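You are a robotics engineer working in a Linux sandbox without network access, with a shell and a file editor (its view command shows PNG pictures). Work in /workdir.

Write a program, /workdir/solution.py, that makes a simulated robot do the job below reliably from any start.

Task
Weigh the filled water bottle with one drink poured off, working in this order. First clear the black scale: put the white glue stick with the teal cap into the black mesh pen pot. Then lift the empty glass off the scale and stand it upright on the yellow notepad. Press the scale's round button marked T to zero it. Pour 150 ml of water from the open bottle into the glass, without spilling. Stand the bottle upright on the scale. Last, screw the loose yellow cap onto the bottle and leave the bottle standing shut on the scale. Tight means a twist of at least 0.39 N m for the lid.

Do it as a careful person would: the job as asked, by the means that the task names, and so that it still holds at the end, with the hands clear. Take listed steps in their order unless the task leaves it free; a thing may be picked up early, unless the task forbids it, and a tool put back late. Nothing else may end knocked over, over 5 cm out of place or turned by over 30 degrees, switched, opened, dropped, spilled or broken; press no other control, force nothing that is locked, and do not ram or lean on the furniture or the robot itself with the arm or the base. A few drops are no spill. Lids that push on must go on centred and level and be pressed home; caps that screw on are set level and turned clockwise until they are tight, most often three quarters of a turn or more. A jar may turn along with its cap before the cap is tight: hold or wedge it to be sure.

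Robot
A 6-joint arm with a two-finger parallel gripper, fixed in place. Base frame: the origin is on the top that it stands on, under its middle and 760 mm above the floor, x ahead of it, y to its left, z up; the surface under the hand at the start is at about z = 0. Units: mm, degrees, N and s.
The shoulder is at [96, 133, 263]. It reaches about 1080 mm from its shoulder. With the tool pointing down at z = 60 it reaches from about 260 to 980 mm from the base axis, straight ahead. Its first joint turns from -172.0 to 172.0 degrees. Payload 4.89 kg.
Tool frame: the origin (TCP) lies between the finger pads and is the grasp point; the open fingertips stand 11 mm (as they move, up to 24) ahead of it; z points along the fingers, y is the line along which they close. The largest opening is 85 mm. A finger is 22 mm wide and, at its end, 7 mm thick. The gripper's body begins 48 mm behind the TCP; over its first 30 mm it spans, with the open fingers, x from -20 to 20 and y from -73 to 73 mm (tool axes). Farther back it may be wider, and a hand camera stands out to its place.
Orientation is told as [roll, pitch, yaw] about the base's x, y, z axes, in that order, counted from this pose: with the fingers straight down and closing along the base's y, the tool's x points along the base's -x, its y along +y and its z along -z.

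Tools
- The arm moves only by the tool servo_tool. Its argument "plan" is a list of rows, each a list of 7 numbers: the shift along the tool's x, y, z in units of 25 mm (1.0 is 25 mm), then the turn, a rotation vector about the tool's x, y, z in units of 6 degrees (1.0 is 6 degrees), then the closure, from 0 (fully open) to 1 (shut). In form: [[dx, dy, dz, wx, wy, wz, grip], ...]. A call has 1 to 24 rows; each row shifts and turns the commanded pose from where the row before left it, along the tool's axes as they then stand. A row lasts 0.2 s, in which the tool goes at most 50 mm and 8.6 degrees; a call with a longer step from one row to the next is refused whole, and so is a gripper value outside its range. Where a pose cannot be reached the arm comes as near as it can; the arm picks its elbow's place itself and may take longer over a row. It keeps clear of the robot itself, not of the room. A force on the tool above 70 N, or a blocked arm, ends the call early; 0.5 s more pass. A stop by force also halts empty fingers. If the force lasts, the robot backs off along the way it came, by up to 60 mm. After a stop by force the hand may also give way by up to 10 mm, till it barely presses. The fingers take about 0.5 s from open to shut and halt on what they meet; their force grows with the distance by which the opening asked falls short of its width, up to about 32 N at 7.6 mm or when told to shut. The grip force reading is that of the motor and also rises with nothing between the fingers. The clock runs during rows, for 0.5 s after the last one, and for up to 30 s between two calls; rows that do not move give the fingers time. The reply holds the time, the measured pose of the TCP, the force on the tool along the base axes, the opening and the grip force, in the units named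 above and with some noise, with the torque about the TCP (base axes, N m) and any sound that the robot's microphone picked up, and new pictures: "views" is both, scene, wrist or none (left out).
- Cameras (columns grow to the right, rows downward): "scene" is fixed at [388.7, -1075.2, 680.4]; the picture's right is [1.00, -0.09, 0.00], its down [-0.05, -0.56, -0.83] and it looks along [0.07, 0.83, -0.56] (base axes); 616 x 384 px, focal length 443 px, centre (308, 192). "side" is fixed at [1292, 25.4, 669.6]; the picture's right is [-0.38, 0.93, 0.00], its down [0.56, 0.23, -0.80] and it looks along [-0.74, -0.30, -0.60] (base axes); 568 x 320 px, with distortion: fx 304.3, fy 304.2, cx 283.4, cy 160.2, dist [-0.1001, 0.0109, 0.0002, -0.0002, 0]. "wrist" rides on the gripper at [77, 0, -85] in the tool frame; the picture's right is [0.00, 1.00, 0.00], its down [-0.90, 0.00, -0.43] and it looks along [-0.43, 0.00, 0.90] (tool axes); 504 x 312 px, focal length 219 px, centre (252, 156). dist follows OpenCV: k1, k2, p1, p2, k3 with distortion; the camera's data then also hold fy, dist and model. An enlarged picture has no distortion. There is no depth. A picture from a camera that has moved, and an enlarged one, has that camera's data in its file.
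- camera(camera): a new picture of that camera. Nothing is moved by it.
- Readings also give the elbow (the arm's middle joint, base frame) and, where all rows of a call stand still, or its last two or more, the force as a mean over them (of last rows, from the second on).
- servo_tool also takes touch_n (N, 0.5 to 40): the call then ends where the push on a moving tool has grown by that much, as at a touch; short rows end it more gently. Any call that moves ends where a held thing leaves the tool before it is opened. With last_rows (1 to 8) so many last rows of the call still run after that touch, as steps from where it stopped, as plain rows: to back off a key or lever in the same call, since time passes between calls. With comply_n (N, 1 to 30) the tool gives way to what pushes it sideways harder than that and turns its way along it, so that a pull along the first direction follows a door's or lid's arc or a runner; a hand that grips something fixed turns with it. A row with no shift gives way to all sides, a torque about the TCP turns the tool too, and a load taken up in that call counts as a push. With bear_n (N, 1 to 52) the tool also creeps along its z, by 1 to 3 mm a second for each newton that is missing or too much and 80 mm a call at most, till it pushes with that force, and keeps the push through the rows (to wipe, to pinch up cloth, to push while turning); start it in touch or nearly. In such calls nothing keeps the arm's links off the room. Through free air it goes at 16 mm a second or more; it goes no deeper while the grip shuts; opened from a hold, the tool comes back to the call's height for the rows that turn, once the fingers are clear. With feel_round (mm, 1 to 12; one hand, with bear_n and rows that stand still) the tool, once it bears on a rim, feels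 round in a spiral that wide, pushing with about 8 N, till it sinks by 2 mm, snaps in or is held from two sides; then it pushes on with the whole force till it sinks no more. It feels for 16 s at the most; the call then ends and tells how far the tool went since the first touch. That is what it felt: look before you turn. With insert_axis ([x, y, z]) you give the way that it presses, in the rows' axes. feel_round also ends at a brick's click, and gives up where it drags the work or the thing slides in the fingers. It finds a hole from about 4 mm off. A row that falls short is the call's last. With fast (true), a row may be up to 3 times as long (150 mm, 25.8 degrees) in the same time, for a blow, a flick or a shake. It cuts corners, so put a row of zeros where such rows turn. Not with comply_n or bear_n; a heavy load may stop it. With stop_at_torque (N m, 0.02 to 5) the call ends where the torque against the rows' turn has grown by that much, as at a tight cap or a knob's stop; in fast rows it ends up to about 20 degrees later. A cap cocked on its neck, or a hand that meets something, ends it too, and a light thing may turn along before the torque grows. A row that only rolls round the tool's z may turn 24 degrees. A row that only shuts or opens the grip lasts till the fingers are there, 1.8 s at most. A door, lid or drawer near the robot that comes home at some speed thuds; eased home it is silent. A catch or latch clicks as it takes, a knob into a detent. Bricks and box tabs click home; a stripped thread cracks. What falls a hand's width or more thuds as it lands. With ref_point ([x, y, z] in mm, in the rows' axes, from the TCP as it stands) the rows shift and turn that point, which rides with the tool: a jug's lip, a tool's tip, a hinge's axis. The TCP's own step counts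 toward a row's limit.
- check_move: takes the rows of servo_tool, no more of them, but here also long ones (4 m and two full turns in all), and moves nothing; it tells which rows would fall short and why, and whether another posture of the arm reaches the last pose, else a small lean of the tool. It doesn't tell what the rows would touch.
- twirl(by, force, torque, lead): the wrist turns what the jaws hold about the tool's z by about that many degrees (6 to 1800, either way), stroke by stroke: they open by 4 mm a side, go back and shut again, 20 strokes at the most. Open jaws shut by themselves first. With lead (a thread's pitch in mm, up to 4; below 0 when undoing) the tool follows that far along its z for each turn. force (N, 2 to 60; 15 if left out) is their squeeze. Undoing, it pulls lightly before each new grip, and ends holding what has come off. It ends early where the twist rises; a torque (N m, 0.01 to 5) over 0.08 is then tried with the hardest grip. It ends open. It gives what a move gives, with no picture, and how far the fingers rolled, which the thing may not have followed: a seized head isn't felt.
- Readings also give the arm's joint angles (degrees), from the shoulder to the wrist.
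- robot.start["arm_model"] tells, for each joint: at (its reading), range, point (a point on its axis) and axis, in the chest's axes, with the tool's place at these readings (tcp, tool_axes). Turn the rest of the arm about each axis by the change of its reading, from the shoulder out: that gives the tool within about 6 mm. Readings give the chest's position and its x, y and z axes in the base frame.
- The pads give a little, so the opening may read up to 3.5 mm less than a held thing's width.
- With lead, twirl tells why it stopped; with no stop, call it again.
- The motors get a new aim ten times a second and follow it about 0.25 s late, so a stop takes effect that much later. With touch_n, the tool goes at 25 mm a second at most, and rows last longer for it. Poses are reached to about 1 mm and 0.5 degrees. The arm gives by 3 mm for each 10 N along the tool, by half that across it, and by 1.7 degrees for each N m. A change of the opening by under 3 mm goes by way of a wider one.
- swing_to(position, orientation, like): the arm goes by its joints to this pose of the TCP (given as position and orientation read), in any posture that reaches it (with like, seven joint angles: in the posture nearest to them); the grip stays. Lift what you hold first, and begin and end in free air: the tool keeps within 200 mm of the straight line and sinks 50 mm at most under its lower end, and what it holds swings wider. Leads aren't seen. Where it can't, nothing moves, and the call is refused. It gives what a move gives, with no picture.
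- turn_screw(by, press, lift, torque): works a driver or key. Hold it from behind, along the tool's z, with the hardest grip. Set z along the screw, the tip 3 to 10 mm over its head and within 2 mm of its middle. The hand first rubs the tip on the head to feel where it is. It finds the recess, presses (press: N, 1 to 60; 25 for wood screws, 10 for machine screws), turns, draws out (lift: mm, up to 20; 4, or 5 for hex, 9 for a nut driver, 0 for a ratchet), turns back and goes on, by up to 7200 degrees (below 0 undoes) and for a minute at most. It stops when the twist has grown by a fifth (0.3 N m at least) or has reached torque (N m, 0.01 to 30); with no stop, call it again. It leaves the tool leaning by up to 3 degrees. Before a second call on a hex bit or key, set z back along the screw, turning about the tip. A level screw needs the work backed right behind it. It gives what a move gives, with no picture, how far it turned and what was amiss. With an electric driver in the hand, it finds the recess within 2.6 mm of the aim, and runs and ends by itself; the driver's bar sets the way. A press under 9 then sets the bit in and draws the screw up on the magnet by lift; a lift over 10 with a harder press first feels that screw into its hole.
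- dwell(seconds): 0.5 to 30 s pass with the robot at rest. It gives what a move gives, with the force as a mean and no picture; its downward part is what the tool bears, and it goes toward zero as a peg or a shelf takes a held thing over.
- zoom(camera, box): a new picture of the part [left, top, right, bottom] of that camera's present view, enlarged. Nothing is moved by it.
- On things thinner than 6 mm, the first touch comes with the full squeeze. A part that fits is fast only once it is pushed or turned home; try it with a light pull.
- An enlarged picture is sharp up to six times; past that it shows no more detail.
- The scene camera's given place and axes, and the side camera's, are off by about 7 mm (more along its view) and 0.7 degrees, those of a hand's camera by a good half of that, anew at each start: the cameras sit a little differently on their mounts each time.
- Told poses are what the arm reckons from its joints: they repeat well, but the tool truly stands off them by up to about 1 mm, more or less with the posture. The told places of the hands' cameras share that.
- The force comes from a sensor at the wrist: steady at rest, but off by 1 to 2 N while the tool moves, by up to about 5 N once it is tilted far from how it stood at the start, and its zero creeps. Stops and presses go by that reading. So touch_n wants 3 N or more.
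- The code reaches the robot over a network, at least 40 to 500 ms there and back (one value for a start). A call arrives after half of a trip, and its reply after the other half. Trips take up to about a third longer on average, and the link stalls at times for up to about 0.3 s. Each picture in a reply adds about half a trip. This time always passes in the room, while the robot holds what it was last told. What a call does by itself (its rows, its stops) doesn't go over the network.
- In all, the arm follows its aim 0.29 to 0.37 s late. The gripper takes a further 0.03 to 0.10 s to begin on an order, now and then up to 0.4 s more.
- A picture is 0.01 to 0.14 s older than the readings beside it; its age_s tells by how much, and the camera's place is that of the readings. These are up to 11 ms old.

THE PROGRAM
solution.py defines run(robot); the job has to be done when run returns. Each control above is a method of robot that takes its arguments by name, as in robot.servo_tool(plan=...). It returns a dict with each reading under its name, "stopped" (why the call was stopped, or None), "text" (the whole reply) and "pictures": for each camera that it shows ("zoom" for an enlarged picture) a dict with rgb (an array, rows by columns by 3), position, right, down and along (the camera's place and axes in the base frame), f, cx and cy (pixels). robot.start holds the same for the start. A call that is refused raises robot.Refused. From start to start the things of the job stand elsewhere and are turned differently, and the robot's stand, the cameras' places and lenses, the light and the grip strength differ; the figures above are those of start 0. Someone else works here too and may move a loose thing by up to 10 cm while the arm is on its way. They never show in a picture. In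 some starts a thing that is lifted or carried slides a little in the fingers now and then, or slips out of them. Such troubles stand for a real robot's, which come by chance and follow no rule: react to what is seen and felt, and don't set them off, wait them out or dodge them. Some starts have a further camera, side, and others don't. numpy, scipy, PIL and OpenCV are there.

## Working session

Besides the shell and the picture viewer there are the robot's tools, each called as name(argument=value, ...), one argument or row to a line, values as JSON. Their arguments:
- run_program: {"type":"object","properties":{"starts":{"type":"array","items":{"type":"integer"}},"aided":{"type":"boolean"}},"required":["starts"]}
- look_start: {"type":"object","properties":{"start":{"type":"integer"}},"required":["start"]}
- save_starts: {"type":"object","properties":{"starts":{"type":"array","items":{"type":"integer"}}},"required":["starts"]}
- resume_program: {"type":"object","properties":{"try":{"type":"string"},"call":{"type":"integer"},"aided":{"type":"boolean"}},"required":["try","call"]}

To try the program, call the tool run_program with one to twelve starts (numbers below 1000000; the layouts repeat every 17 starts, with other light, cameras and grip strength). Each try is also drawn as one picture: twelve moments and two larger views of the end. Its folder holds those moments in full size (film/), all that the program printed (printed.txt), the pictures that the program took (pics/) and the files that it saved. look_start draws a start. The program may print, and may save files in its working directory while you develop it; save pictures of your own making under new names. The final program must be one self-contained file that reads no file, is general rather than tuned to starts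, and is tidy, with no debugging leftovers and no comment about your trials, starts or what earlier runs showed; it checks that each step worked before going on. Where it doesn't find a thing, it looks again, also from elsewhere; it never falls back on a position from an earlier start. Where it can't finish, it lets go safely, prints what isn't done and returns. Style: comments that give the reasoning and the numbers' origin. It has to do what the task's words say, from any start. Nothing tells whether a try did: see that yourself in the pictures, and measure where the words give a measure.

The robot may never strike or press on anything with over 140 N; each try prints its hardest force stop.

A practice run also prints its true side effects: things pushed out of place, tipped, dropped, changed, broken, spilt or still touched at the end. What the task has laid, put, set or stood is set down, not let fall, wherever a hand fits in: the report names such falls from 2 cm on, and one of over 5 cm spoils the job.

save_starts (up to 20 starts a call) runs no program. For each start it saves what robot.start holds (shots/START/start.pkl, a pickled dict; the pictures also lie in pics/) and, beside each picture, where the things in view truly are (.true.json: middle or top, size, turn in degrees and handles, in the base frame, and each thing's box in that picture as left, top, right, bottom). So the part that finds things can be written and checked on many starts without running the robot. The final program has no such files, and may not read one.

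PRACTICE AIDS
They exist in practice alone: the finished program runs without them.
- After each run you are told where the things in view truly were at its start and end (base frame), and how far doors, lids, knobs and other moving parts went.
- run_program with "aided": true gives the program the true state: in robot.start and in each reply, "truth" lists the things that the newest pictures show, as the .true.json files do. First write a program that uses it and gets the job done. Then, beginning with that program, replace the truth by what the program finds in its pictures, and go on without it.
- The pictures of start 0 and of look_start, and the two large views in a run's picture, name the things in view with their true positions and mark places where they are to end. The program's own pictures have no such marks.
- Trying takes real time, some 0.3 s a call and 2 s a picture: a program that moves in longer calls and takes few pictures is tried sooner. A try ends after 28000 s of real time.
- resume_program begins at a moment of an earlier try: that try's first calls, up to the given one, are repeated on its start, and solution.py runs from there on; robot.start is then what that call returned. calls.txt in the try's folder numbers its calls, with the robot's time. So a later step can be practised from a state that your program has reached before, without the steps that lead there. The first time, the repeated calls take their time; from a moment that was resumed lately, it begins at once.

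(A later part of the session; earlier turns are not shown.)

View /workdir/v/m.png

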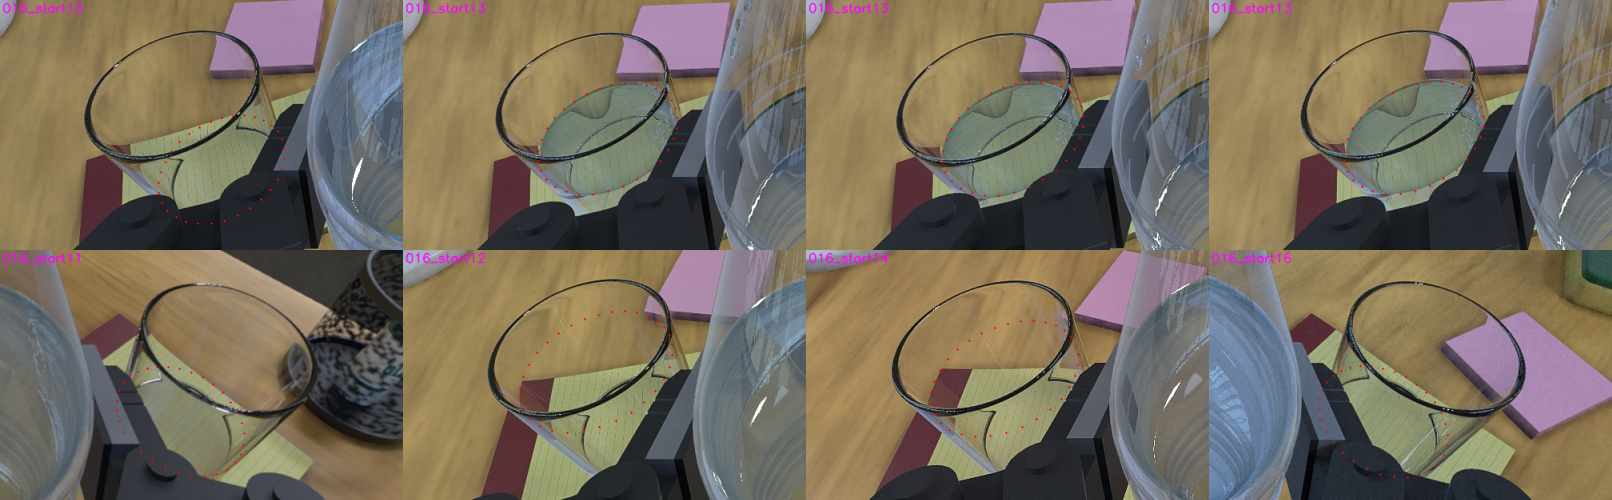

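```bash
cd /workdir/dev; ls; wc -l src/*.py; cat build.sh; ls ../runs | tail -20
```

```text
base0.py
build.sh
data.py
devlog.py
disp.py
e1.py
e2.py
e3.py
e4.py
e5.py
e6.py
e7.py
e8.py
exp_head.py
eye_truth.py
favg.pkl
hooks.py
offl.py
pourlib.py
refcal.pkl
refcal.py
s1.py
s10.py
s11.py
s12.py
s13.py
s14.py
s15.py
s16.py
s17.py
s18.py
s2.py
s3.py
s4.py
s5.py
s6.py
s7.py
s8.py
s9.py
slides.py
src
src_old1
src_old2
src_old3
summ.py
t1.py
t2.py
t3.py
t4.py
t5.py
t6.py
t7.py
tri.py
v1.py
v2.py
v3.py
v4.py
vz.py
x1.py
   84 src/10_geometry.py
   24 src/15_things.py
   99 src/20_kin.py
   75 src/25_room.py
  138 src/27_paths.py
  175 src/28_ways.py
  103 src/30_arm.py
   95 src/40_views.py
  211 src/42_shapes.py
   64 src/44_stereo.py
  199 src/46_eye.py
  181 src/50_porter.py
  211 src/60_job.py
 1659 total
#!/bin/bash
# usage: build.sh dev|final [extra hook files]
cd /workdir/dev
if [ "$1" = final ]; then cat src/*.py > ../solution.py
else shift; cat src/*.py hooks.py "$@" > ../solution.py; fi
python3 -m py_compile ../solution.py && wc -l ../solution.py; rm -rf ../__pycache__
011_start1
012_start0
012_start1
013_start0
013_start2
013_start3
013_start4
013_start5
013_start6
013_start7
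013_start8
014_start10
014_start9
015_start9
016_start11
016_start12
016_start13
016_start14
016_start15
016_start16
```

```bash
cd /workdir/dev; cat src/60_job.py
```

```text
# --------------------------------------------------------------------------
# The job
# --------------------------------------------------------------------------

ATTEMPTS = 4
DRY_TILT = 68.0  # no water runs yet
CAP_TOP = BOTTLE_HEIGHT + 4.3  # over the bottle's foot, once the cap is screwed down
PRESSING = 21.0  # the opening at which both fingertips stand on the cap's top
# The scale's top holds the bottle with 7 N mm for each newton on it, and the arm stops at 70 N.
PRESS, TWIST = 64.0, 0.42  # the twist is the task's 0.39 N m and a margin for the sensor's noise


class Job(Porter):
    """The steps. Each can be begun again after trouble, and checks its own result."""

    def __init__(self, robot):
        super().__init__(robot)
        self.lighter = 0.0  # newtons that the bottle has lost by pouring

    def stow_stick(self):
        self.take(STICK)
        stage = STICK.stages[1]
        self.set_down(stage, self.arrive(stage), 22)
        if not self.eye.teal_in_pot():
            raise Lost("the stick is not to be seen in the pot")
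        self.wanted.remove("stick")
        del self.room.feet["stick"]

    def move_glass(self):
        feet = self.room.feet
        if apart(feet["glass"], feet["pad"]) > 15:
            self.take(GLASS)
            stage = GLASS.stages[1]
            self.set_down(stage, self.arrive(stage), 22)
            feet["glass"] = at_height(feet["pad"], PAD_HEIGHT)
            if self.moved("glass") > 15:
                raise Trouble("the glass does not stand in the middle of the pad")

    def zero_scale(self):
        visit = self.begin(TARE)
        self.drive(short_of_end(visit.inward, 8), speed=100)
        # The button's travel is 2 mm and it clicks at about 3 N; the rest is the arm's give.
        self.arm.move(shifted(pose_of(visit.inward, -1), -7 * UP), speed=8, touch_n=6)
        clicked = "click" in self.arm.reading["text"]
        self.drive(straight(self.arm.pose, pose_of(visit.outward, -1)), speed=80)
        if not clicked:
            raise Trouble("the scale's button did not click")

    def check_hold(self):
        """Allow for the bottle having slid or swung in the fingers."""
        seen = self.eye.bottle_in_hand(self.hold)
        if abs(seen.depth - self.hold.depth) > 4 or abs(seen.lean - self.hold.lean) > 2.5:
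            self.hold, self.visits = seen, []

    def pour(self):
        """Tip the bottle to the angle at which just the wanted rest stays in it."""
        arm, stage = self.arm, BOTTLE.stages[1]
        self.take(BOTTLE)
        self.check_hold()
        key = self.arrive(stage).key
        azimuth, toward = key[0], sum(key)

        def tilt():
            axis = arm.pose[1] @ hold_axes(self.hold, 0).T @ UP
            return math.degrees(math.atan2(axis @ heading(toward), axis[2]))

        def tip(end, spin):
            self.drive(pour_path(self.room.feet["glass"], toward, hold_axes(self.hold, azimuth),
                                 self.hold.depth * UP, tilt_range(max(tilt(), 0), end)),
                       speed=80, spin=spin)

        self.check_hold()
        try:
            tip(DRY_TILT - 5, 20)
            self.check_hold()
            tip(DRY_TILT, 20)
            before = arm.force(1)[2]
            tip(POUR_TILT - 1, 3)
            # The arm misses by up to half a degree, so the last degree is crept up on.
            for _ in range(4):
                arm.force(1)
                if tilt() > POUR_TILT - 0.1:
                    break
                tip(0.3 * tilt() + 0.7 * POUR_TILT, 2)
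            arm.force(8)
            tip(DRY_TILT, 20)
            self.lighter += arm.force(1)[2] - before
        finally:
            tip(0, 20)
        self.drive(self.aimed(stage, key).outward, speed=80)
        if self.lighter < 0.6:  # the drink weighs 1.5 N, and the wrist feels to about 0.3 N
            raise Trouble("the bottle has not become lighter")

    def stand_bottle(self):
        feet, stage = self.room.feet, BOTTLE.stages[2]
        if not self.arm.holding:
            if apart(feet["bottle"], self.room.on_scale(PAN, 0)) < 30:
                return
            self.take(BOTTLE)
            self.visits = []
        key = self.arrive(stage, look=False).key  # the bottle hides the scale from the camera
        self.check_hold()
        self.set_down(stage, self.aimed(stage, key), 22)
        feet["bottle"] = self.room.on_scale(PAN, SCALE_HEIGHT)
        if self.moved("bottle") > 30:
            raise Trouble("the bottle does not stand in the middle of the scale")

    def screw_cap(self):
        """Set the cap on the neck and run it down the thread, bearing on it lightly."""
        arm = self.arm
        self.take(CAP)
        visit = self.arrive(CAP.stages[1])
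        seat = pose_of(visit.inward, -1)

        def spin(sense):  # 288 degrees
            for _ in range(3):
                arm.call("servo_tool", plan=[[0, 0, 0, 0, 0, sense, 1]] * 16, bear_n=10)

        self.drive(short_of_end(visit.inward, 20), speed=60)
        if self.feel_down(seat) > 3:  # on the neck's rim, not over it
            arm.call("servo_tool", plan=[[0, 0, 0, 0, 0, 0, 1]] * 5, bear_n=10, feel_round=4)
        spin(1)
        if not -7 < arm.pose[0][2] - seat[0][2] < 2:  # the thread takes it down by 3 mm
            spin(-1)
            self.drive(straight(arm.pose, pose_of(visit.outward, -1)), speed=60)
            raise Trouble("the cap did not go down over the neck")
        self.let_go(52)
        self.wanted.remove("cap")
        self.room.feet["bottle"][:2] = arm.pose[0][:2]

    def bear_down(self, zero):
        """Press with PRESS and with no push to the side, which would rock the bottle."""
        arm = self.arm
        felt = arm.force() - zero
        for _ in range(12):
            if abs(felt[2] - PRESS) < 1.5 and math.hypot(felt[0], felt[1]) < 1.8:
                break
            # Arm, fingers and bottle together give by about 0.5 mm for each newton.
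            arm.nudge(np.clip(0.42 * (felt - PRESS * UP), (-2, -2, -7), (2, 2, 7)), rest=3)
            felt = arm.reading["mean force"] - zero

    def tighten_cap(self):
        """With one hand, only the scale's friction can hold the bottle against the twist.

        So the fingertips press on the cap's top and turn it, until the twist is there.
        """
        arm = self.arm
        for _ in range(3):
            top = self.room.feet["bottle"] + (CAP_TOP + fingertip(PRESSING)) * UP
            self.drive(through(arm.pose, shifted((top, arm.pose[1]), 12 * UP)), speed=50)
            arm.set_opening(PRESSING)
            axes = tool_axes(bearing(-arm.pose[1][:, 0]) + max(arm.joints[5] - 40, 0), 0)
            arm.move((top + 12 * UP, axes), spin=40)
            zero = arm.force()
            height = self.feel_down((top, axes))
            twists = [0.0, 0.0]
            while height > -2.5 and len(twists) < 20 and min(twists[-2:]) < TWIST:
                self.bear_down(zero)
                arm.nudge(roll=6)
                twists.append(arm.reading["moment"][2])
            self.room.feet["bottle"][:2] = arm.pose[0][:2]
            seated = arm.pose[0][2] - top[2] < 1
            for _ in range(2):  # the first lift mostly takes back the arm's give
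                arm.move(shifted(arm.pose, 60 * UP), speed=60)
            if height <= -2.5:
                self.wanted.append("cap")
                raise Lost("the cap is not on the bottle")
            if seated and min(twists[-2:]) >= TWIST:
                return
        raise Trouble("the cap did not reach its twist")

    def close_bottle(self):
        if "cap" in self.wanted:
            self.screw_cap()
        else:
            self.travel((self.room.feet["bottle"] + 320 * UP, tool_axes(0, 0)))
        self.tighten_cap()

    def attempt(self, step):
        """Do a step; after trouble free the hand, look round and begin it again."""
        for attempt in range(ATTEMPTS):
            try:
                if attempt:
                    self.free_hand()
                if attempt or self.room.clutter is None:
                    self.look_round()
                step()
                return True
            except Trouble as trouble:
                print("Trouble:", trouble)
        return False


def run(robot):
    job = Job(robot)
    steps = [("the glue stick into the pen pot", job.stow_stick),
             ("the glass onto the notepad", job.move_glass),
             ("zeroing the scale", job.zero_scale),
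             ("pouring 150 ml", job.pour),
             ("the bottle onto the scale", job.stand_bottle),
             ("screwing the cap tight", job.close_bottle)]
    while steps and job.attempt(steps[0][1]):
        del steps[0]
    if steps:
        try:
            job.free_hand()
        except Trouble as trouble:
            print("Trouble:", trouble)
        print("Not done:", "; ".join(words for words, _ in steps))
    else:
        print("All done.")
```

```bash
cd /workdir/dev; cat src/50_porter.py
```

```text
# --------------------------------------------------------------------------
# Getting about, taking things up and setting them down
# --------------------------------------------------------------------------

# Joint sets between which the wrist is flipped: high over the desk, with the hand level.
TURN_OVER = {False: np.array([-60.0, -5, 100, 0, 25, 0]),
             True: np.array([-60.0, -5, 100, 0, -25, 0])}
# How far before the grasp the last look is taken: the fingertips are then just clear of the thing.
LAST_LOOK = {"stick": 40.0, "glass": 35.0, "bottle": 55.0, "cap": 35.0}


def short_of_end(path, margin):
    """A path that ends in a straight line, without its last `margin` mm."""
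    far = np.linalg.norm(path[0] - path[0][-1], axis=1)
    last = int(np.argmax(far <= margin))
    end = path[0][-1] + (path[0][last - 1] - path[0][-1]) * margin / far[last - 1]
    return chain((path[0][:last], path[1][:last]), ([end], [path[1][-1]]))


class Porter:
    """Moves the hand through the room, looking before each stop and feeling for each touch."""

    def __init__(self, robot):
        self.arm, self.room = Arm(robot), Room()
        self.eye = Eye(self.arm, self.room)
        self.wanted = list(SHAPES)      # the things that the job has to keep track of
        self.errand = self.hold = None  # what is being carried, and how
        self.visits = []                # the planned stops that are still to come
        self.origin = None              # the visit at which the load was taken up

    @property
    def load(self):
        return self.errand.load(self.hold) if self.arm.holding else ()

    # ---- getting about ----

    def drive(self, path, **options):
        """Go straight to the start of a path and along it."""
        stopped = self.arm.follow(chain(straight(self.arm.pose, pose_of(path, 0)), path), **options)
        if stopped:
            raise Trouble(f"the arm was stopped: {stopped}")

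    def travel(self, pose, flipped=False):
        """Go to a pose by a clear route, with or without a load."""
        arm = self.arm
        if flipped != arm.flipped:
            here, there = (arm_frames(TURN_OVER[f]) for f in (arm.flipped, flipped))
            self.travel((here["tcp"][0], here["axes"][0]), arm.flipped)
            arm.swing((there["tcp"][0], there["axes"][0]), TURN_OVER[flipped])
        hand = (flipped, arm.width, self.load, (self.errand.name,) if arm.holding else ())
        gap, path = best_route(self.room, arm.pose, pose, *hand)
        # From a place that is already tight, any route will do that gets no tighter.
        if path is None or gap < min(0, self.room.clearance(arm.pose, *hand)[0] - 2):
            raise Trouble("there is no clear route for the arm")
        self.drive(path, speed=150 if arm.holding else 220, spin=25 if arm.holding else 38)

    def feel_down(self, pose, beyond=8.0, touch=3.5):
        """Go down to `pose` until something is touched; returns how far above it that was.

        The arm stops a third of a second late, so the last 8 mm are taken slowly.
        """
        arm = self.arm
        for height, speed in ((8, 20), (-beyond, 8)):
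            if arm.move(shifted(pose, height * UP), speed=speed, touch_n=touch):
                return arm.pose[0][2] - pose[0][2]
        return -math.inf

    # ---- looking round ----

    def views_along(self, row):
        views = []
        for pose in row:
            self.travel(pose)
            views.append(self.eye.shoot())
        return views

    def look_round(self):
        """Find all wanted things afresh. The first time also learns the camera and the clutter."""
        eye, room = self.eye, self.room
        self.arm.set_opening(85.5)
        fresh = room.clutter is None
        rows = [self.views_along(row)
                for row in DESK_ROWS[:1] + (OUTWARD_ROWS if fresh else []) + DESK_ROWS[1:]]
        if eye.wood is None:
            eye.calibrate(rows[0])
        rows = [[eye.prepared(view) for view in row] for row in rows]
        if fresh:
            eye.find_all(rows[0] + rows[-1], LANDMARKS)
            eye.level(rows[0], rows[-1])
        missing = eye.find_all(rows[0] + rows[-1], self.wanted)
        if missing:
            views = [eye.prepared(view) for row in OTHER_ROWS for view in self.views_along(row)]
            missing = eye.find_all(views, missing)
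        if missing:
            raise Lost(f"not to be found: {', '.join(missing)}")
        if fresh:
            room.clutter = cKDTree(clutter_points(
                [[eye.prepared(view) for view in row] for row in rows], room))

    def moved(self, name):
        """Look at a thing from here and note its place; returns how far that changed."""
        before = self.room.feet[name]
        # The glass in the hand hides little, the other loads all that lies behind them.
        self.eye.check(name, () if self.errand is GLASS else self.load)
        return apart(before, self.room.feet[name])

    # ---- errands ----

    def aimed(self, stage, key):
        """The visit known by `key`, aimed at where its target was last seen."""
        return next(visit for visit in stage.ways(self.room, self.hold, np.ravel(key)[0])
                    if visit.key == key)

    def arrive(self, stage, look=True):
        """Go to where a stage begins and look at its target; returns the visit to be made."""
        errand, arm = self.errand, self.arm
        for _ in range(4):
            if not self.visits:
                self.hold, self.visits = plan_errand(
                    self.room, errand, [self.hold] if arm.holding else errand.holds,
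                    errand.stages[errand.stages.index(stage):], arm.pose if arm.holding else None)
            if not arm.holding:
                arm.set_opening(stage.opening)
            self.travel(pose_of(self.visits[0].inward, 0), self.hold.flipped)
            if not look or self.moved(stage.target) < 12:
                return self.aimed(stage, self.visits.pop(0).key)
            self.visits = []  # it has been moved, so another side may now be the clear one
        raise Lost(f"the {stage.target} does not stay where it is seen")

    def begin(self, errand):
        self.errand, self.visits = errand, []
        return self.arrive(errand.stages[0])

    def take(self, errand):
        arm, name = self.arm, errand.name
        visit = self.begin(errand)
        self.drive(short_of_end(visit.inward, LAST_LOOK[name]), speed=100)
        if self.moved(name) > 8:
            raise Lost(f"the {name} was moved while the hand came near")
        visit = self.aimed(errand.stages[0], visit.key)
        arm.move(pose_of(short_of_end(visit.inward, LAST_LOOK[name] - 3), -1), speed=25)
        if arm.move(pose_of(visit.inward, -1), speed=25, touch_n=5):
            raise Trouble(f"the fingers met something on their way to the {name}")
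        if abs(arm.set_opening(0) - errand.width) > 4:
            raise Trouble(f"the fingers did not close on the {name}")
        arm.holding, self.origin = True, visit
        self.drive(visit.outward, speed=50)

    def let_go(self, opening):
        self.arm.holding = False
        self.arm.set_opening(opening)

    def set_down(self, stage, visit, slack):
        """Lower the load until it rests, let go and leave. It may hang `slack` mm lower by now."""
        self.drive(short_of_end(visit.inward, slack + 8), speed=80)
        height = self.feel_down(pose_of(visit.inward, -1))
        if not -8 < height < slack:
            self.drive(straight(self.arm.pose, pose_of(short_of_end(visit.inward, slack + 8), -1)))
            raise Trouble(f"the {self.errand.name} did not come to rest on the {stage.target}")
        self.let_go(stage.opening)
        self.drive((visit.outward[0] + max(height, 0) * UP, visit.outward[1]), speed=60)

    def free_hand(self):
        """After trouble: stand any load where it came from, open the fingers and back off."""
        arm = self.arm
        if self.errand is None:
            return
        if arm.holding:
            try:
                self.travel(pose_of(self.origin.outward, -1), arm.flipped)
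                self.feel_down(pose_of(self.origin.outward, 0), beyond=25)
            except Dropped:
                pass
        self.let_go(self.errand.stages[0].opening)
        path = straight(arm.pose, backed_off(arm.pose, 90))
        gaps = self.room.clearance(path, arm.flipped, arm.width, (), (self.errand.name,))
        if gaps.min() > min(0, gaps[0] - 2):
            arm.follow(path, speed=60)
        self.errand = None
```

```bash
cd /workdir/dev; cat src/46_eye.py
```

```text
# --------------------------------------------------------------------------
# Looking
# --------------------------------------------------------------------------

class Lost(Trouble):
    """A thing is not to be seen where it was, nor near there."""


def row_of_views(first, last, count, azimuth, lean=0):
    """Tool poses side by side, given by the camera's (x, y), with the hand above all things."""
    axes = tool_axes(azimuth, lean)
    return [(at_height(place, 510) - axes @ [77, 0, -85], axes)
            for place in np.linspace(first, last, count)]


# The desk's free strip lies to the robot's right. It is seen from both sides, since a tall thing
# hides a small one. Two more rows look outward, for tall things such as a lamp.
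OUTWARD_ROWS = [row_of_views((525, -164), (565, -276), 3, 20, 50),
                row_of_views((602, -351), (700, -420), 3, 55, 50)]
DESK_ROWS = [row_of_views((740, -420), (290, -420), 7, 90),
             row_of_views((390, -200), (720, -170), 4, -90)]
OTHER_ROWS = [row_of_views((670, -150), (600, -430), 3, 0),
              row_of_views((160, -500), (440, -120), 4, -20)]
DESK = ((50, 1150), (-560, 200))  # the part of it that the arm could reach, as x and y ranges
LANDMARKS = ("scale", "pad", "pot")  # large and plain enough to be found with a tilted camera
NUDGE = 115.0  # things may be moved by up to 100 mm while the arm is on its way


class Eye:
    """Takes pictures and keeps the room up to date from them."""

    def __init__(self, arm, room):
        self.arm, self.room, self.wood = arm, room, None
        told, (position, axes) = arm.reading["pictures"]["wrist"], arm.pose
        camera = np.transpose([told["right"], told["down"], told["along"]])
        self.mount = (axes.T @ (told["position"] - position),
                      Rotation.from_matrix(axes.T @ camera).as_matrix())

    # ---- pictures ----

    def shoot(self, box=None):
        if box is None:
            self.arm.call("camera", camera="wrist")
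        else:
            self.arm.call("zoom", camera="wrist", box=box)
        return View(self.arm.reading["pictures"]["wrist" if box is None else "zoom"], self.arm.pose)

    def prepared(self, view, load=()):
        view.wood = self.wood
        view.mount(self.mount)
        view.hide(finger_parts(self.arm.width))
        if len(load):
            view.hide([np.vstack([ball[:3] + 0.8 * ball[3] * CUBE for ball in load])])
        return view

    def enlarged(self, view, point, half, load=()):
        """Views for a close look: the given one, and if it gains anything an enlargement."""
        size = np.array(view.free.shape[::-1])
        reach = size / size[1] * max(half * view.f / np.linalg.norm(point - view.position), 30)
        if reach[1] > 0.4 * size[1]:
            return [view]
        middle = np.clip(view.project(point), reach + 1, size - reach - 1)
        return [view, self.prepared(self.shoot([*map(float, middle - reach),
                                                *map(float, middle + reach)]), load)]

    # ---- the camera's true seat ----

    def calibrate(self, views):
        """Find the wood's colour, and the camera's place from where it sees the open fingers.

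        The told place is off by several mm, but the glass leaves the fingers 3 mm a side.
        In the mean of several views the fingers stay sharp and the room melts away.
        """
        colours = np.vstack([view.colours[:150:2, ::2].reshape(-1, 3) for view in views])
        self.wood = np.median(colours[colours[:, 1] > np.percentile(colours[:, 1], 90) - 0.2], 0)
        mean = View({"rgb": np.mean([view.rgb for view in views], axis=0), "f": views[0].f,
                     "cx": views[0].middle[0] + 0.5, "cy": views[0].middle[1] + 0.5},
                    (np.zeros(3), np.eye(3)))
        mean.mount(self.mount)

        def poses(points):  # a shift in the camera's axes, and a roll about its line of sight
            roll = np.outer(points[:, 3], mean.axes[:, 2])
            return points[:, :3] @ mean.axes.T, Rotation.from_rotvec(roll, degrees=True).as_matrix()

        seen = FINGERS.best_pose([mean], poses, ((-14, 14), (-14, 14), (-20, 20), (0, 0)),
                                 (1.5, 1.5, 2, 0.8))
        if seen.belief >= 1:
            self.mount = seen.axes.T @ (self.mount[0] - seen.foot), seen.axes.T @ self.mount[1]

    def level(self, one_side, other_side):
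        """Take out the camera's tilt, which shifts things opposite ways in opposite views."""
        for _ in range(3):
            pairs = [[self.find(name, views, self.room.feet[name], 9)
                      for views in (one_side, other_side)]
                     for name in LANDMARKS if name in self.room.feet]
            misses = [a.foot - b.foot for a, b in pairs if min(a.belief, b.belief) > 0.8]
            if not misses:
                return
            view = one_side[0]
            right, down, _ = view.axes.T @ np.median(misses, axis=0) / 2 / view.tool[0][2]
            # Turning about the TCP leaves the fingers where they were seen.
            spin = Rotation.from_rotvec(self.mount[1] @ [down, -right, 0]).as_matrix()
            self.mount = spin @ self.mount[0], spin @ self.mount[1]
            for view in one_side + other_side:
                view.mount(self.mount)

    # ---- finding things ----

    def find(self, name, views, around=None, reach=NUDGE):
        """The best Sighting of a standing thing near a place, or anywhere on the desk."""
        def poses(points):
            return (np.c_[points[:, :2], self.room.ground(name, points[:, :2])],
                    Rotation.from_euler("z", points[:, 2], degrees=True).as_matrix())

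        shape = SHAPES[name]
        ranges = DESK if around is None else [(c - reach, c + reach) for c in around[:2]]
        if shape.turns is None:
            return shape.best_pose(views, poses, (*ranges, (0, 0)), (3, 3, 0))
        # From close by the scale's ends look alike, so a known bearing is only refined.
        known = self.room.turns.get(name)
        bearings = (0, shape.turns) if known is None else (known - 70, known + 70)
        return shape.best_pose(views, poses, (*ranges, bearings), (6 * shape.grain,) * 2 + (10,))

    def note(self, name, seen):
        self.room.feet[name] = seen.foot
        self.room.turns[name] = bearing(seen.axes[:, 0])

    def find_all(self, views, names):
        """Look for each thing where it is expected, then everywhere; returns those not found."""
        missing = []
        for name in names:
            expected = self.room.feet.get(name)
            if expected is None and name in ("stick", "glass"):
                expected = self.room.feet.get("scale")
            seen = self.find(name, views, expected, 150)
            if seen.belief < 1 and expected is not None:
                seen = self.find(name, views)
            if seen.belief < 1:
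                missing.append(name)
            else:
                self.note(name, seen)
        return missing

    def check(self, name, load=()):
        """Look closely at one thing from where the hand is, and note it; returns the views."""
        wide, before = self.prepared(self.shoot(), load), self.room.feet[name]
        height, half = SHAPES[name].focus
        # A faint thing may lose to a look-alike in the wide picture, so its old place is tried too.
        for reach in (NUDGE, 9):
            guess = self.find(name, [wide], before, reach)
            views = self.enlarged(wide, guess.foot + height * guess.axes[:, 2], half, load)
            seen = self.find(name, views, guess.foot, 6)
            if seen.belief >= 1:
                self.note(name, seen)
                return views
        raise Lost(f"the {name} is not where it was")

    def teal_in_pot(self):
        """Whether the stick's cap shows in the pot's mouth, however the stick leans there."""
        view = self.prepared(self.shoot())
        inside = [point for height in (65, 85) for radius in (0, 14, 28)
                  for point in circle(height, radius)]
        found = sample(view.likeness("teal"), view.project(self.room.feet["pot"] + [inside]))
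        return found[..., 0].sum() > 2

    def water_in_glass(self, load):
        """Millilitres in the glass, from the height of the water's edge; 0 if none shows."""
        views, foot = self.check("glass", load), self.room.feet["glass"]
        seen = WATER.best_pose(
            views, lambda points: (foot + points * UP, np.tile(np.eye(3), (len(points), 1, 1))),
            [(GLASS_FLOOR + 12, GLASS_HEIGHT - 20)], [1.0])
        return (seen.foot[2] - foot[2] - GLASS_FLOOR) * GLASS_BORE if seen.belief >= 1 else 0.0

    def bottle_in_hand(self, hold):
        """The hold as it is now: the bottle may have slid down or swung between the pads.

        Its yellow collar is right before the camera, so the band's width tells its distance.
        Glare may wash out one end, so the wider half counts; the fingers keep it centred.
        """
        view = self.prepared(self.shoot())
        tcp, axes = view.tool
        yellow = cv2.erode(np.uint8(view.likeness("yellow")[..., 0] > 0.5), np.ones((5, 1)))
        yellow = cv2.morphologyEx(yellow, cv2.MORPH_CLOSE, np.ones((1, 41)))  # bridges glints
        left, top, width, height, _ = cv2.connectedComponentsWithStats(yellow)[2][1:].T
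        # The band's lower edge, from the mouth; its grazed ends do not look yellow.
        edge = np.array(circle(COLLAR_HEIGHT - 2 - BOTTLE_HEIGHT, 14.9, range(0, 360, 10)))
        depths = np.arange(50, 105, 0.5)
        best = (6.0, hold)  # pixels by which the band's end and lower edge may miss
        for lean in hold.lean + np.arange(-20, 20, 0.5):
            places = view.project(tcp + (edge + depths[:, None, None] * UP)
                                  @ tool_axes(0, lean, True) @ axes.T)
            (first, _), (last, lowest) = places.min(axis=1).T[..., None], places.max(axis=1).T[..., None]
            beyond = np.maximum(first - left + 0.5, left + width - 0.5 - last)
            misses = np.where(width > 0.6 * (last - first), np.hypot(beyond, top + height + 1.5 - lowest), 99)
            if misses.size and misses.min() < best[0]:
                best = misses.min(), hold._replace(depth=depths[misses.min(axis=1).argmin()], lean=lean)
        return best[1]
```

```bash
cd /workdir/dev; cat src/10_geometry.py src/15_things.py src/20_kin.py src/25_room.py
```

```text
import itertools
import math
from collections import namedtuple

import cv2
import numpy as np
from scipy import ndimage, optimize
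from scipy.spatial import cKDTree
from scipy.spatial.transform import Rotation

UP = np.array([0.0, 0.0, 1.0])
CUBE = np.array(list(itertools.product((-1.0, 1.0), repeat=3)))
FINGERS_DOWN = np.diag([-1.0, 1.0, -1.0])  # tool axes at roll = pitch = yaw = 0


class Trouble(Exception):
    """A step could not be done; the text says why."""


# --------------------------------------------------------------------------
# Geometry. A pose is (position, axes); a path is (positions, axes) as arrays.
# --------------------------------------------------------------------------

def turn(axis, degrees):
    axis = np.asarray(axis, float)
    return Rotation.from_rotvec(axis / np.linalg.norm(axis) * math.radians(degrees)).as_matrix()


def heading(degrees):
    return np.array([math.cos(math.radians(degrees)), math.sin(math.radians(degrees)), 0.0])


def bearing(vector):
    return math.degrees(math.atan2(vector[1], vector[0]))


def wrap(degrees):
    return (degrees + 180.0) % 360.0 - 180.0


def at_height(point, z):
    return np.array([point[0], point[1], z], float)


def apart(a, b):
    """Horizontal distance."""
    return math.hypot(a[0] - b[0], a[1] - b[1])


def tool_axes(azimuth, lean, camera_on_top=False):
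    """Fingers leaning `lean` degrees from straight down towards `azimuth`, closing level."""
    axes = turn(UP, azimuth) @ turn([0, 1, 0], -lean) @ FINGERS_DOWN
    return axes @ turn(UP, 180) if camera_on_top else axes


def straight(start, end, step=12.0):
    """Path along a straight line, turning the short way, sampled every `step` mm or 3 degrees."""
    spin = Rotation.from_matrix(start[1].T @ end[1]).as_rotvec()
    count = max(np.linalg.norm(end[0] - start[0]) / step, np.degrees(np.linalg.norm(spin)) / 3)
    share = np.linspace(0, 1, int(count) + 2)[:, None]
    return (start[0] + share * (end[0] - start[0]),
            start[1] @ Rotation.from_rotvec(share * spin).as_matrix())


def chain(*paths):
    return np.concatenate([p[0] for p in paths]), np.concatenate([p[1] for p in paths])


def through(*poses):
    return chain(*[straight(a, b) for a, b in zip(poses, poses[1:])])


def backwards(path):
    return path[0][::-1], path[1][::-1]


def pose_of(path, index):
    return path[0][index], path[1][index]


def shifted(pose, by):
    return pose[0] + by, pose[1]


# --------------------------------------------------------------------------
# The things of the job: their make, in mm. Where they are comes from pictures alone.
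# Each is given by its foot, the middle of its underside.
# --------------------------------------------------------------------------

STICK_RADIUS, STICK_HEIGHT, STICK_CAP = 12.4, 97.0, 40.0
POT_RADIUS, POT_HEIGHT, POT_FLOOR = 40.0, 98.0, 4.0
GLASS_RADIUS, GLASS_HEIGHT = 39.0, 92.0
GLASS_FLOOR, GLASS_BORE = 6.0, 3.8  # the second in ml for each mm of water
PAD_SIZE, PAD_HEIGHT = (105.0, 127.0), 8.0  # its yellow sheet, without the binding
SCALE_SIZE, SCALE_HEIGHT = (167.0, 216.0), 18.0  # its top, inside the rounded edge
# Places on the scale, from its middle: to the right and away from someone who reads it.
PAN, BUTTON, DISPLAY = (0.0, 18.0), (55.0, -86.0), (0.0, -86.0)
DISPLAY_SIZE, BUTTON_HEIGHT = (61.0, 25.0), 21.0
CAP_RADIUS, CAP_HEIGHT = 16.0, 13.0
BOTTLE_HEIGHT, LIP_RADIUS = 213.0, 13.0
COLLAR_RADIUS, COLLAR_HEIGHT = 15.5, 199.6  # the yellow ring under the thread
BOTTLE_OUTLINE = np.array([(0, 32), (140, 32), (190, 16.5), (202, 16.5), (203, 14), (213, 14)])

# Upright cylinders (radius, height) that enclose each thing, for the collision tests.
BULK = {"stick": [(13, STICK_HEIGHT)], "pot": [(41, POT_HEIGHT + 4)], "cap": [(17, CAP_HEIGHT)],
        "glass": [(41, GLASS_HEIGHT)], "bottle": [(33, 165), (22, 190), (18, BOTTLE_HEIGHT + 4)]}


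# --------------------------------------------------------------------------
# The arm's kinematics and shape. Lengths are those of robot.start["arm_model"].
# Joints: base, shoulder, elbow, wrist 1, wrist 2, wrist 3, in degrees as read.
# --------------------------------------------------------------------------

SHOULDER = np.array([60.0, 0.0, 263.0])  # where the first two axes cross
UPPER_ARM, FOREARM, WRIST_SIDE, WRIST_LINK, HAND = 425.0, 392.0, 134.0, 100.0, 242.0
# The model's ranges, a few degrees short of each end, and short of the stretched elbow.
JOINT_LOW = np.array([-165.0, -90.0, 10.0, -60.0, -165.0, -171.0])
JOINT_HIGH = np.array([165.0, 107.0, 158.0, 268.0, 165.0, 171.0])
WRIST_LOCK = 0.25  # sine of wrist 2 below which wrists 1 and 3 line up and would spin


def arm_frames(joints):
    """Points and directions of the links for an array of joint sets."""
    q1, q2, q3, q4, q5, q6 = np.radians(np.atleast_2d(joints)).T[:, :, None]
    out = np.hstack([np.cos(q1), np.sin(q1), 0 * q1])
    left = np.cross(UP, out)

    def in_plane(angle):
        return out * np.sin(angle) + UP * np.cos(angle)

    elbow = SHOULDER + UPPER_ARM * in_plane(q2)
    wrist1 = elbow + FOREARM * in_plane(q2 + q3)
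    link = in_plane(q2 + q3 - q4 + np.pi / 2)
    z = in_plane(q2 + q3 - q4 + np.pi) * np.sin(q5) + left * np.cos(q5)
    x = -link * np.cos(q6) - np.cross(z, link) * np.sin(q6)
    tcp = wrist1 + WRIST_SIDE * left + WRIST_LINK * link + HAND * z
    return dict(left=left, elbow=elbow, wrist1=wrist1, link=link, tcp=tcp,
                axes=np.stack([x, np.cross(z, x), z], axis=2))


def solve_joints(path, flipped):
    """Joint sets (elbow up) along a path, or None if the arm cannot follow it smoothly.

    With the wrist as at the start the arm reaches farthest with the fingers down. Flipped,
    wrist 1 is above the hand, so the hand can lie level close to the desk.
    """
    tcp, axes = np.reshape(path[0], (-1, 3)), np.reshape(path[1], (-1, 3, 3))
    x, z = axes[:, :, 0], axes[:, :, 2]
    centre = tcp - HAND * z - SHOULDER
    radius = np.hypot(centre[:, 0], centre[:, 1])
    if radius.min() < WRIST_SIDE + 40:
        return None
    q1 = np.arctan2(centre[:, 1], centre[:, 0]) - np.arcsin(WRIST_SIDE / radius)
    out = np.stack([np.cos(q1), np.sin(q1), 0 * q1], axis=1)
    sign = -1.0 if flipped else 1.0
    q5 = sign * np.arccos(np.clip(np.sum(z * np.cross(UP, out), axis=1), -1, 1))
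    pitch = np.arctan2(-sign * z[:, 2], sign * np.sum(z * out, axis=1))
    link = out * np.sin(pitch)[:, None] + UP * np.cos(pitch)[:, None]
    wrist1 = centre - WRIST_LINK * link
    ahead, high = np.sum(wrist1 * out, axis=1), wrist1[:, 2]
    bend = (ahead ** 2 + high ** 2 - UPPER_ARM ** 2 - FOREARM ** 2) / (2 * UPPER_ARM * FOREARM)
    if np.abs(bend).max() > 1 or np.abs(np.sin(q5)).min() < WRIST_LOCK:
        return None
    q3 = np.arccos(bend)
    q2 = np.arctan2(ahead, high) - np.arctan2(FOREARM * np.sin(q3), UPPER_ARM + FOREARM * bend)
    q6 = np.arctan2(-np.sum(x * np.cross(z, link), axis=1), -np.sum(x * link, axis=1))
    joints = np.degrees(np.stack([q1, q2, q3, q2 + q3 + np.pi / 2 - pitch, q5, q6], axis=1))
    joints[:, 3] = (joints[:, 3] + 76) % 360 - 76  # the gap in its range lies at -76
    jumps = len(joints) > 1 and np.abs(np.diff(joints, axis=0)).max() > 25
    return None if jumps or (joints < JOINT_LOW).any() or (joints > JOINT_HIGH).any() else joints


def fingertip(opening):
    """How far the tips stand ahead of the TCP: they swing on 57 mm links, from 11 to 24 mm."""
    return math.sqrt(57.0 ** 2 - (opening / 2 - 6) ** 2) - 33.3


WRIST_BALLS, BODY_BALLS = 7, 11  # how many of the balls below stand for the wrist, the hand's body


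def hand_balls(opening):
    """Balls (x, y, z, radius; tool axes) round the gripper, its camera and the last link."""
    tip, half = fingertip(opening), opening / 2
    balls = [(83, 0, -95, 21), (55, 0, -108, 13), (-42, 0, -100, 20), (-42, 0, -122, 20),
             (0, 0, -70, 25)] + [(0, 0, z, 43) for z in range(-108, -270, -32)]
    for side in (-1, 1):
        balls += [(5, side * (half + 3), tip - 6, 7), (-5, side * (half + 3), tip - 6, 7),
                  (0, side * (half + 5), tip - 20, 12), (0, side * (half + 8), tip - 38, 15),
                  (0, side * (half / 2 + 31), tip - 60, 20), (0, side * 50, -72, 24)]
    return np.array(balls, float)


def arm_balls(joints, carried):
    """Centres (set, ball, 3) and radii of the arm's links and of balls that ride on the tool."""
    f = arm_frames(joints)
    side = f["wrist1"] + WRIST_SIDE * f["left"]
    links = [(SHOULDER + (f["elbow"] - SHOULDER) * s + 138 * f["left"], 64) for s in (.5, .75)]
    links += [(f["elbow"] + s * f["left"], 72) for s in (0, 70, 140)]
    links += [(f["elbow"] + (f["wrist1"] - f["elbow"]) * s, 54) for s in np.arange(1, 8) / 8]
    links += [(f["elbow"] + (f["wrist1"] - f["elbow"]) * 1.04, 58)]
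    links += [(f["wrist1"] + s * f["left"], 52) for s in (-20, 30, 80)]
    links += [(side + s * f["link"], 50) for s in (-20, 20, 60)]
    riding = f["tcp"][:, None] + np.einsum("nij,mj->nmi", f["axes"], carried[:, :3])
    return (np.concatenate([np.stack([c for c, _ in links], axis=1), riding], axis=1),
            np.concatenate([[r for _, r in links], carried[:, 3]]))


class Room:
    """Where things stand, and how closely a planned path passes them."""

    # The robot's own column and the mast on its stand, as (x, y, radius, top), and the stand.
    FIXED = [(60, 0, 85, 330), (-81, -160, 45, 1500)]
    STAND_MIDDLE, STAND_HALF = np.array([15.0, -22.0, 50.0]), np.array([150.0, 170.0, 50.0])
    WINDOW = 250.0  # y of the window's grille, which the elbow nears when the arm folds back

    def __init__(self):
        self.feet = {}       # thing -> its foot
        self.turns = {}      # thing -> its bearing; of scale and pad, that of the shorter side
        self.clutter = None  # search tree of points on everything else that stands up

    def on_scale(self, place, height):
        yaw = self.turns["scale"]
        return (at_height(self.feet["scale"], height)
                + place[0] * heading(yaw) + place[1] * heading(yaw + 90))

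    def within(self, name, size, places):
        """Whether (x, y) places lie on the scale or the pad, given its size."""
        yaw = self.turns[name]
        local = (places - self.feet[name][:2]) @ turn(UP, yaw)[:2, :2]
        return (np.abs(local) <= np.divide(size, 2)).all(axis=-1)

    def ground(self, name, places):
        """The height at which a thing would stand at (x, y) places; NaN where another stands."""
        heights = np.zeros(len(places))
        if name in BULK:
            for base, size, height in (("scale", SCALE_SIZE, SCALE_HEIGHT),
                                       ("pad", PAD_SIZE, PAD_HEIGHT)):
                if base in self.feet:
                    heights[self.within(base, size, places)] = height
        if name == "glass" and "pot" in self.feet:  # their rims look alike
            heights[np.linalg.norm(places - self.feet["pot"][:2], axis=1) < POT_RADIUS] = np.nan
        return heights

    def gaps(self, centres, radii, ignore):
        """Distance of each ball from the nearest obstacle above the desk."""
        box = np.abs(centres - self.STAND_MIDDLE) - self.STAND_HALF
        gap = np.linalg.norm(np.maximum(box, 0), axis=-1) + np.minimum(box.max(axis=-1), 0)
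        gap = np.minimum(gap, self.WINDOW - centres[..., 1])
        standing = [(foot[0], foot[1], radius, foot[2] + height)
                    for name, foot in self.feet.items() if name not in ignore
                    for radius, height in BULK.get(name, ())]
        for x, y, radius, top in standing + self.FIXED:
            side = np.hypot(centres[..., 0] - x, centres[..., 1] - y) - radius
            over = centres[..., 2] - top
            gap = np.minimum(gap, np.hypot(np.maximum(side, 0), np.maximum(over, 0))
                             + np.minimum(np.maximum(side, over), 0))
        if self.clutter is not None:
            gap = np.minimum(gap, self.clutter.query(centres, distance_upper_bound=115)[0])
        return gap - radii

    def clearance(self, path, flipped, opening, load=(), ignore=()):
        """Least gap at each pose of a path in mm; minus infinity if the arm cannot follow it.

        `load` holds balls round a carried thing. Only the links and the gripper's body are
        tested against the desk itself, since fingers and load are meant to go down to it.
        """
        joints = solve_joints(path, flipped)
        if joints is None:
            return np.array([-math.inf])
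        carried = np.vstack([hand_balls(opening), np.reshape(load, (-1, 4))])
        centres, radii = arm_balls(joints, carried)
        links = len(radii) - len(carried)
        body = slice(0, links + BODY_BALLS)
        arm = slice(0, links - WRIST_BALLS)
        front = np.r_[links:links + BODY_BALLS - 4, links + BODY_BALLS:len(radii)]
        itself = (np.linalg.norm(centres[:, arm, None] - centres[:, None, front], axis=-1)
                  - radii[arm, None] - radii[front])
        return np.min([self.gaps(centres[:, 2:], radii[2:], ignore).min(axis=1),
                       (centres[:, body, 2] - radii[body]).min(axis=1),
                       itself.min(axis=(1, 2)) + 10], axis=0)
```

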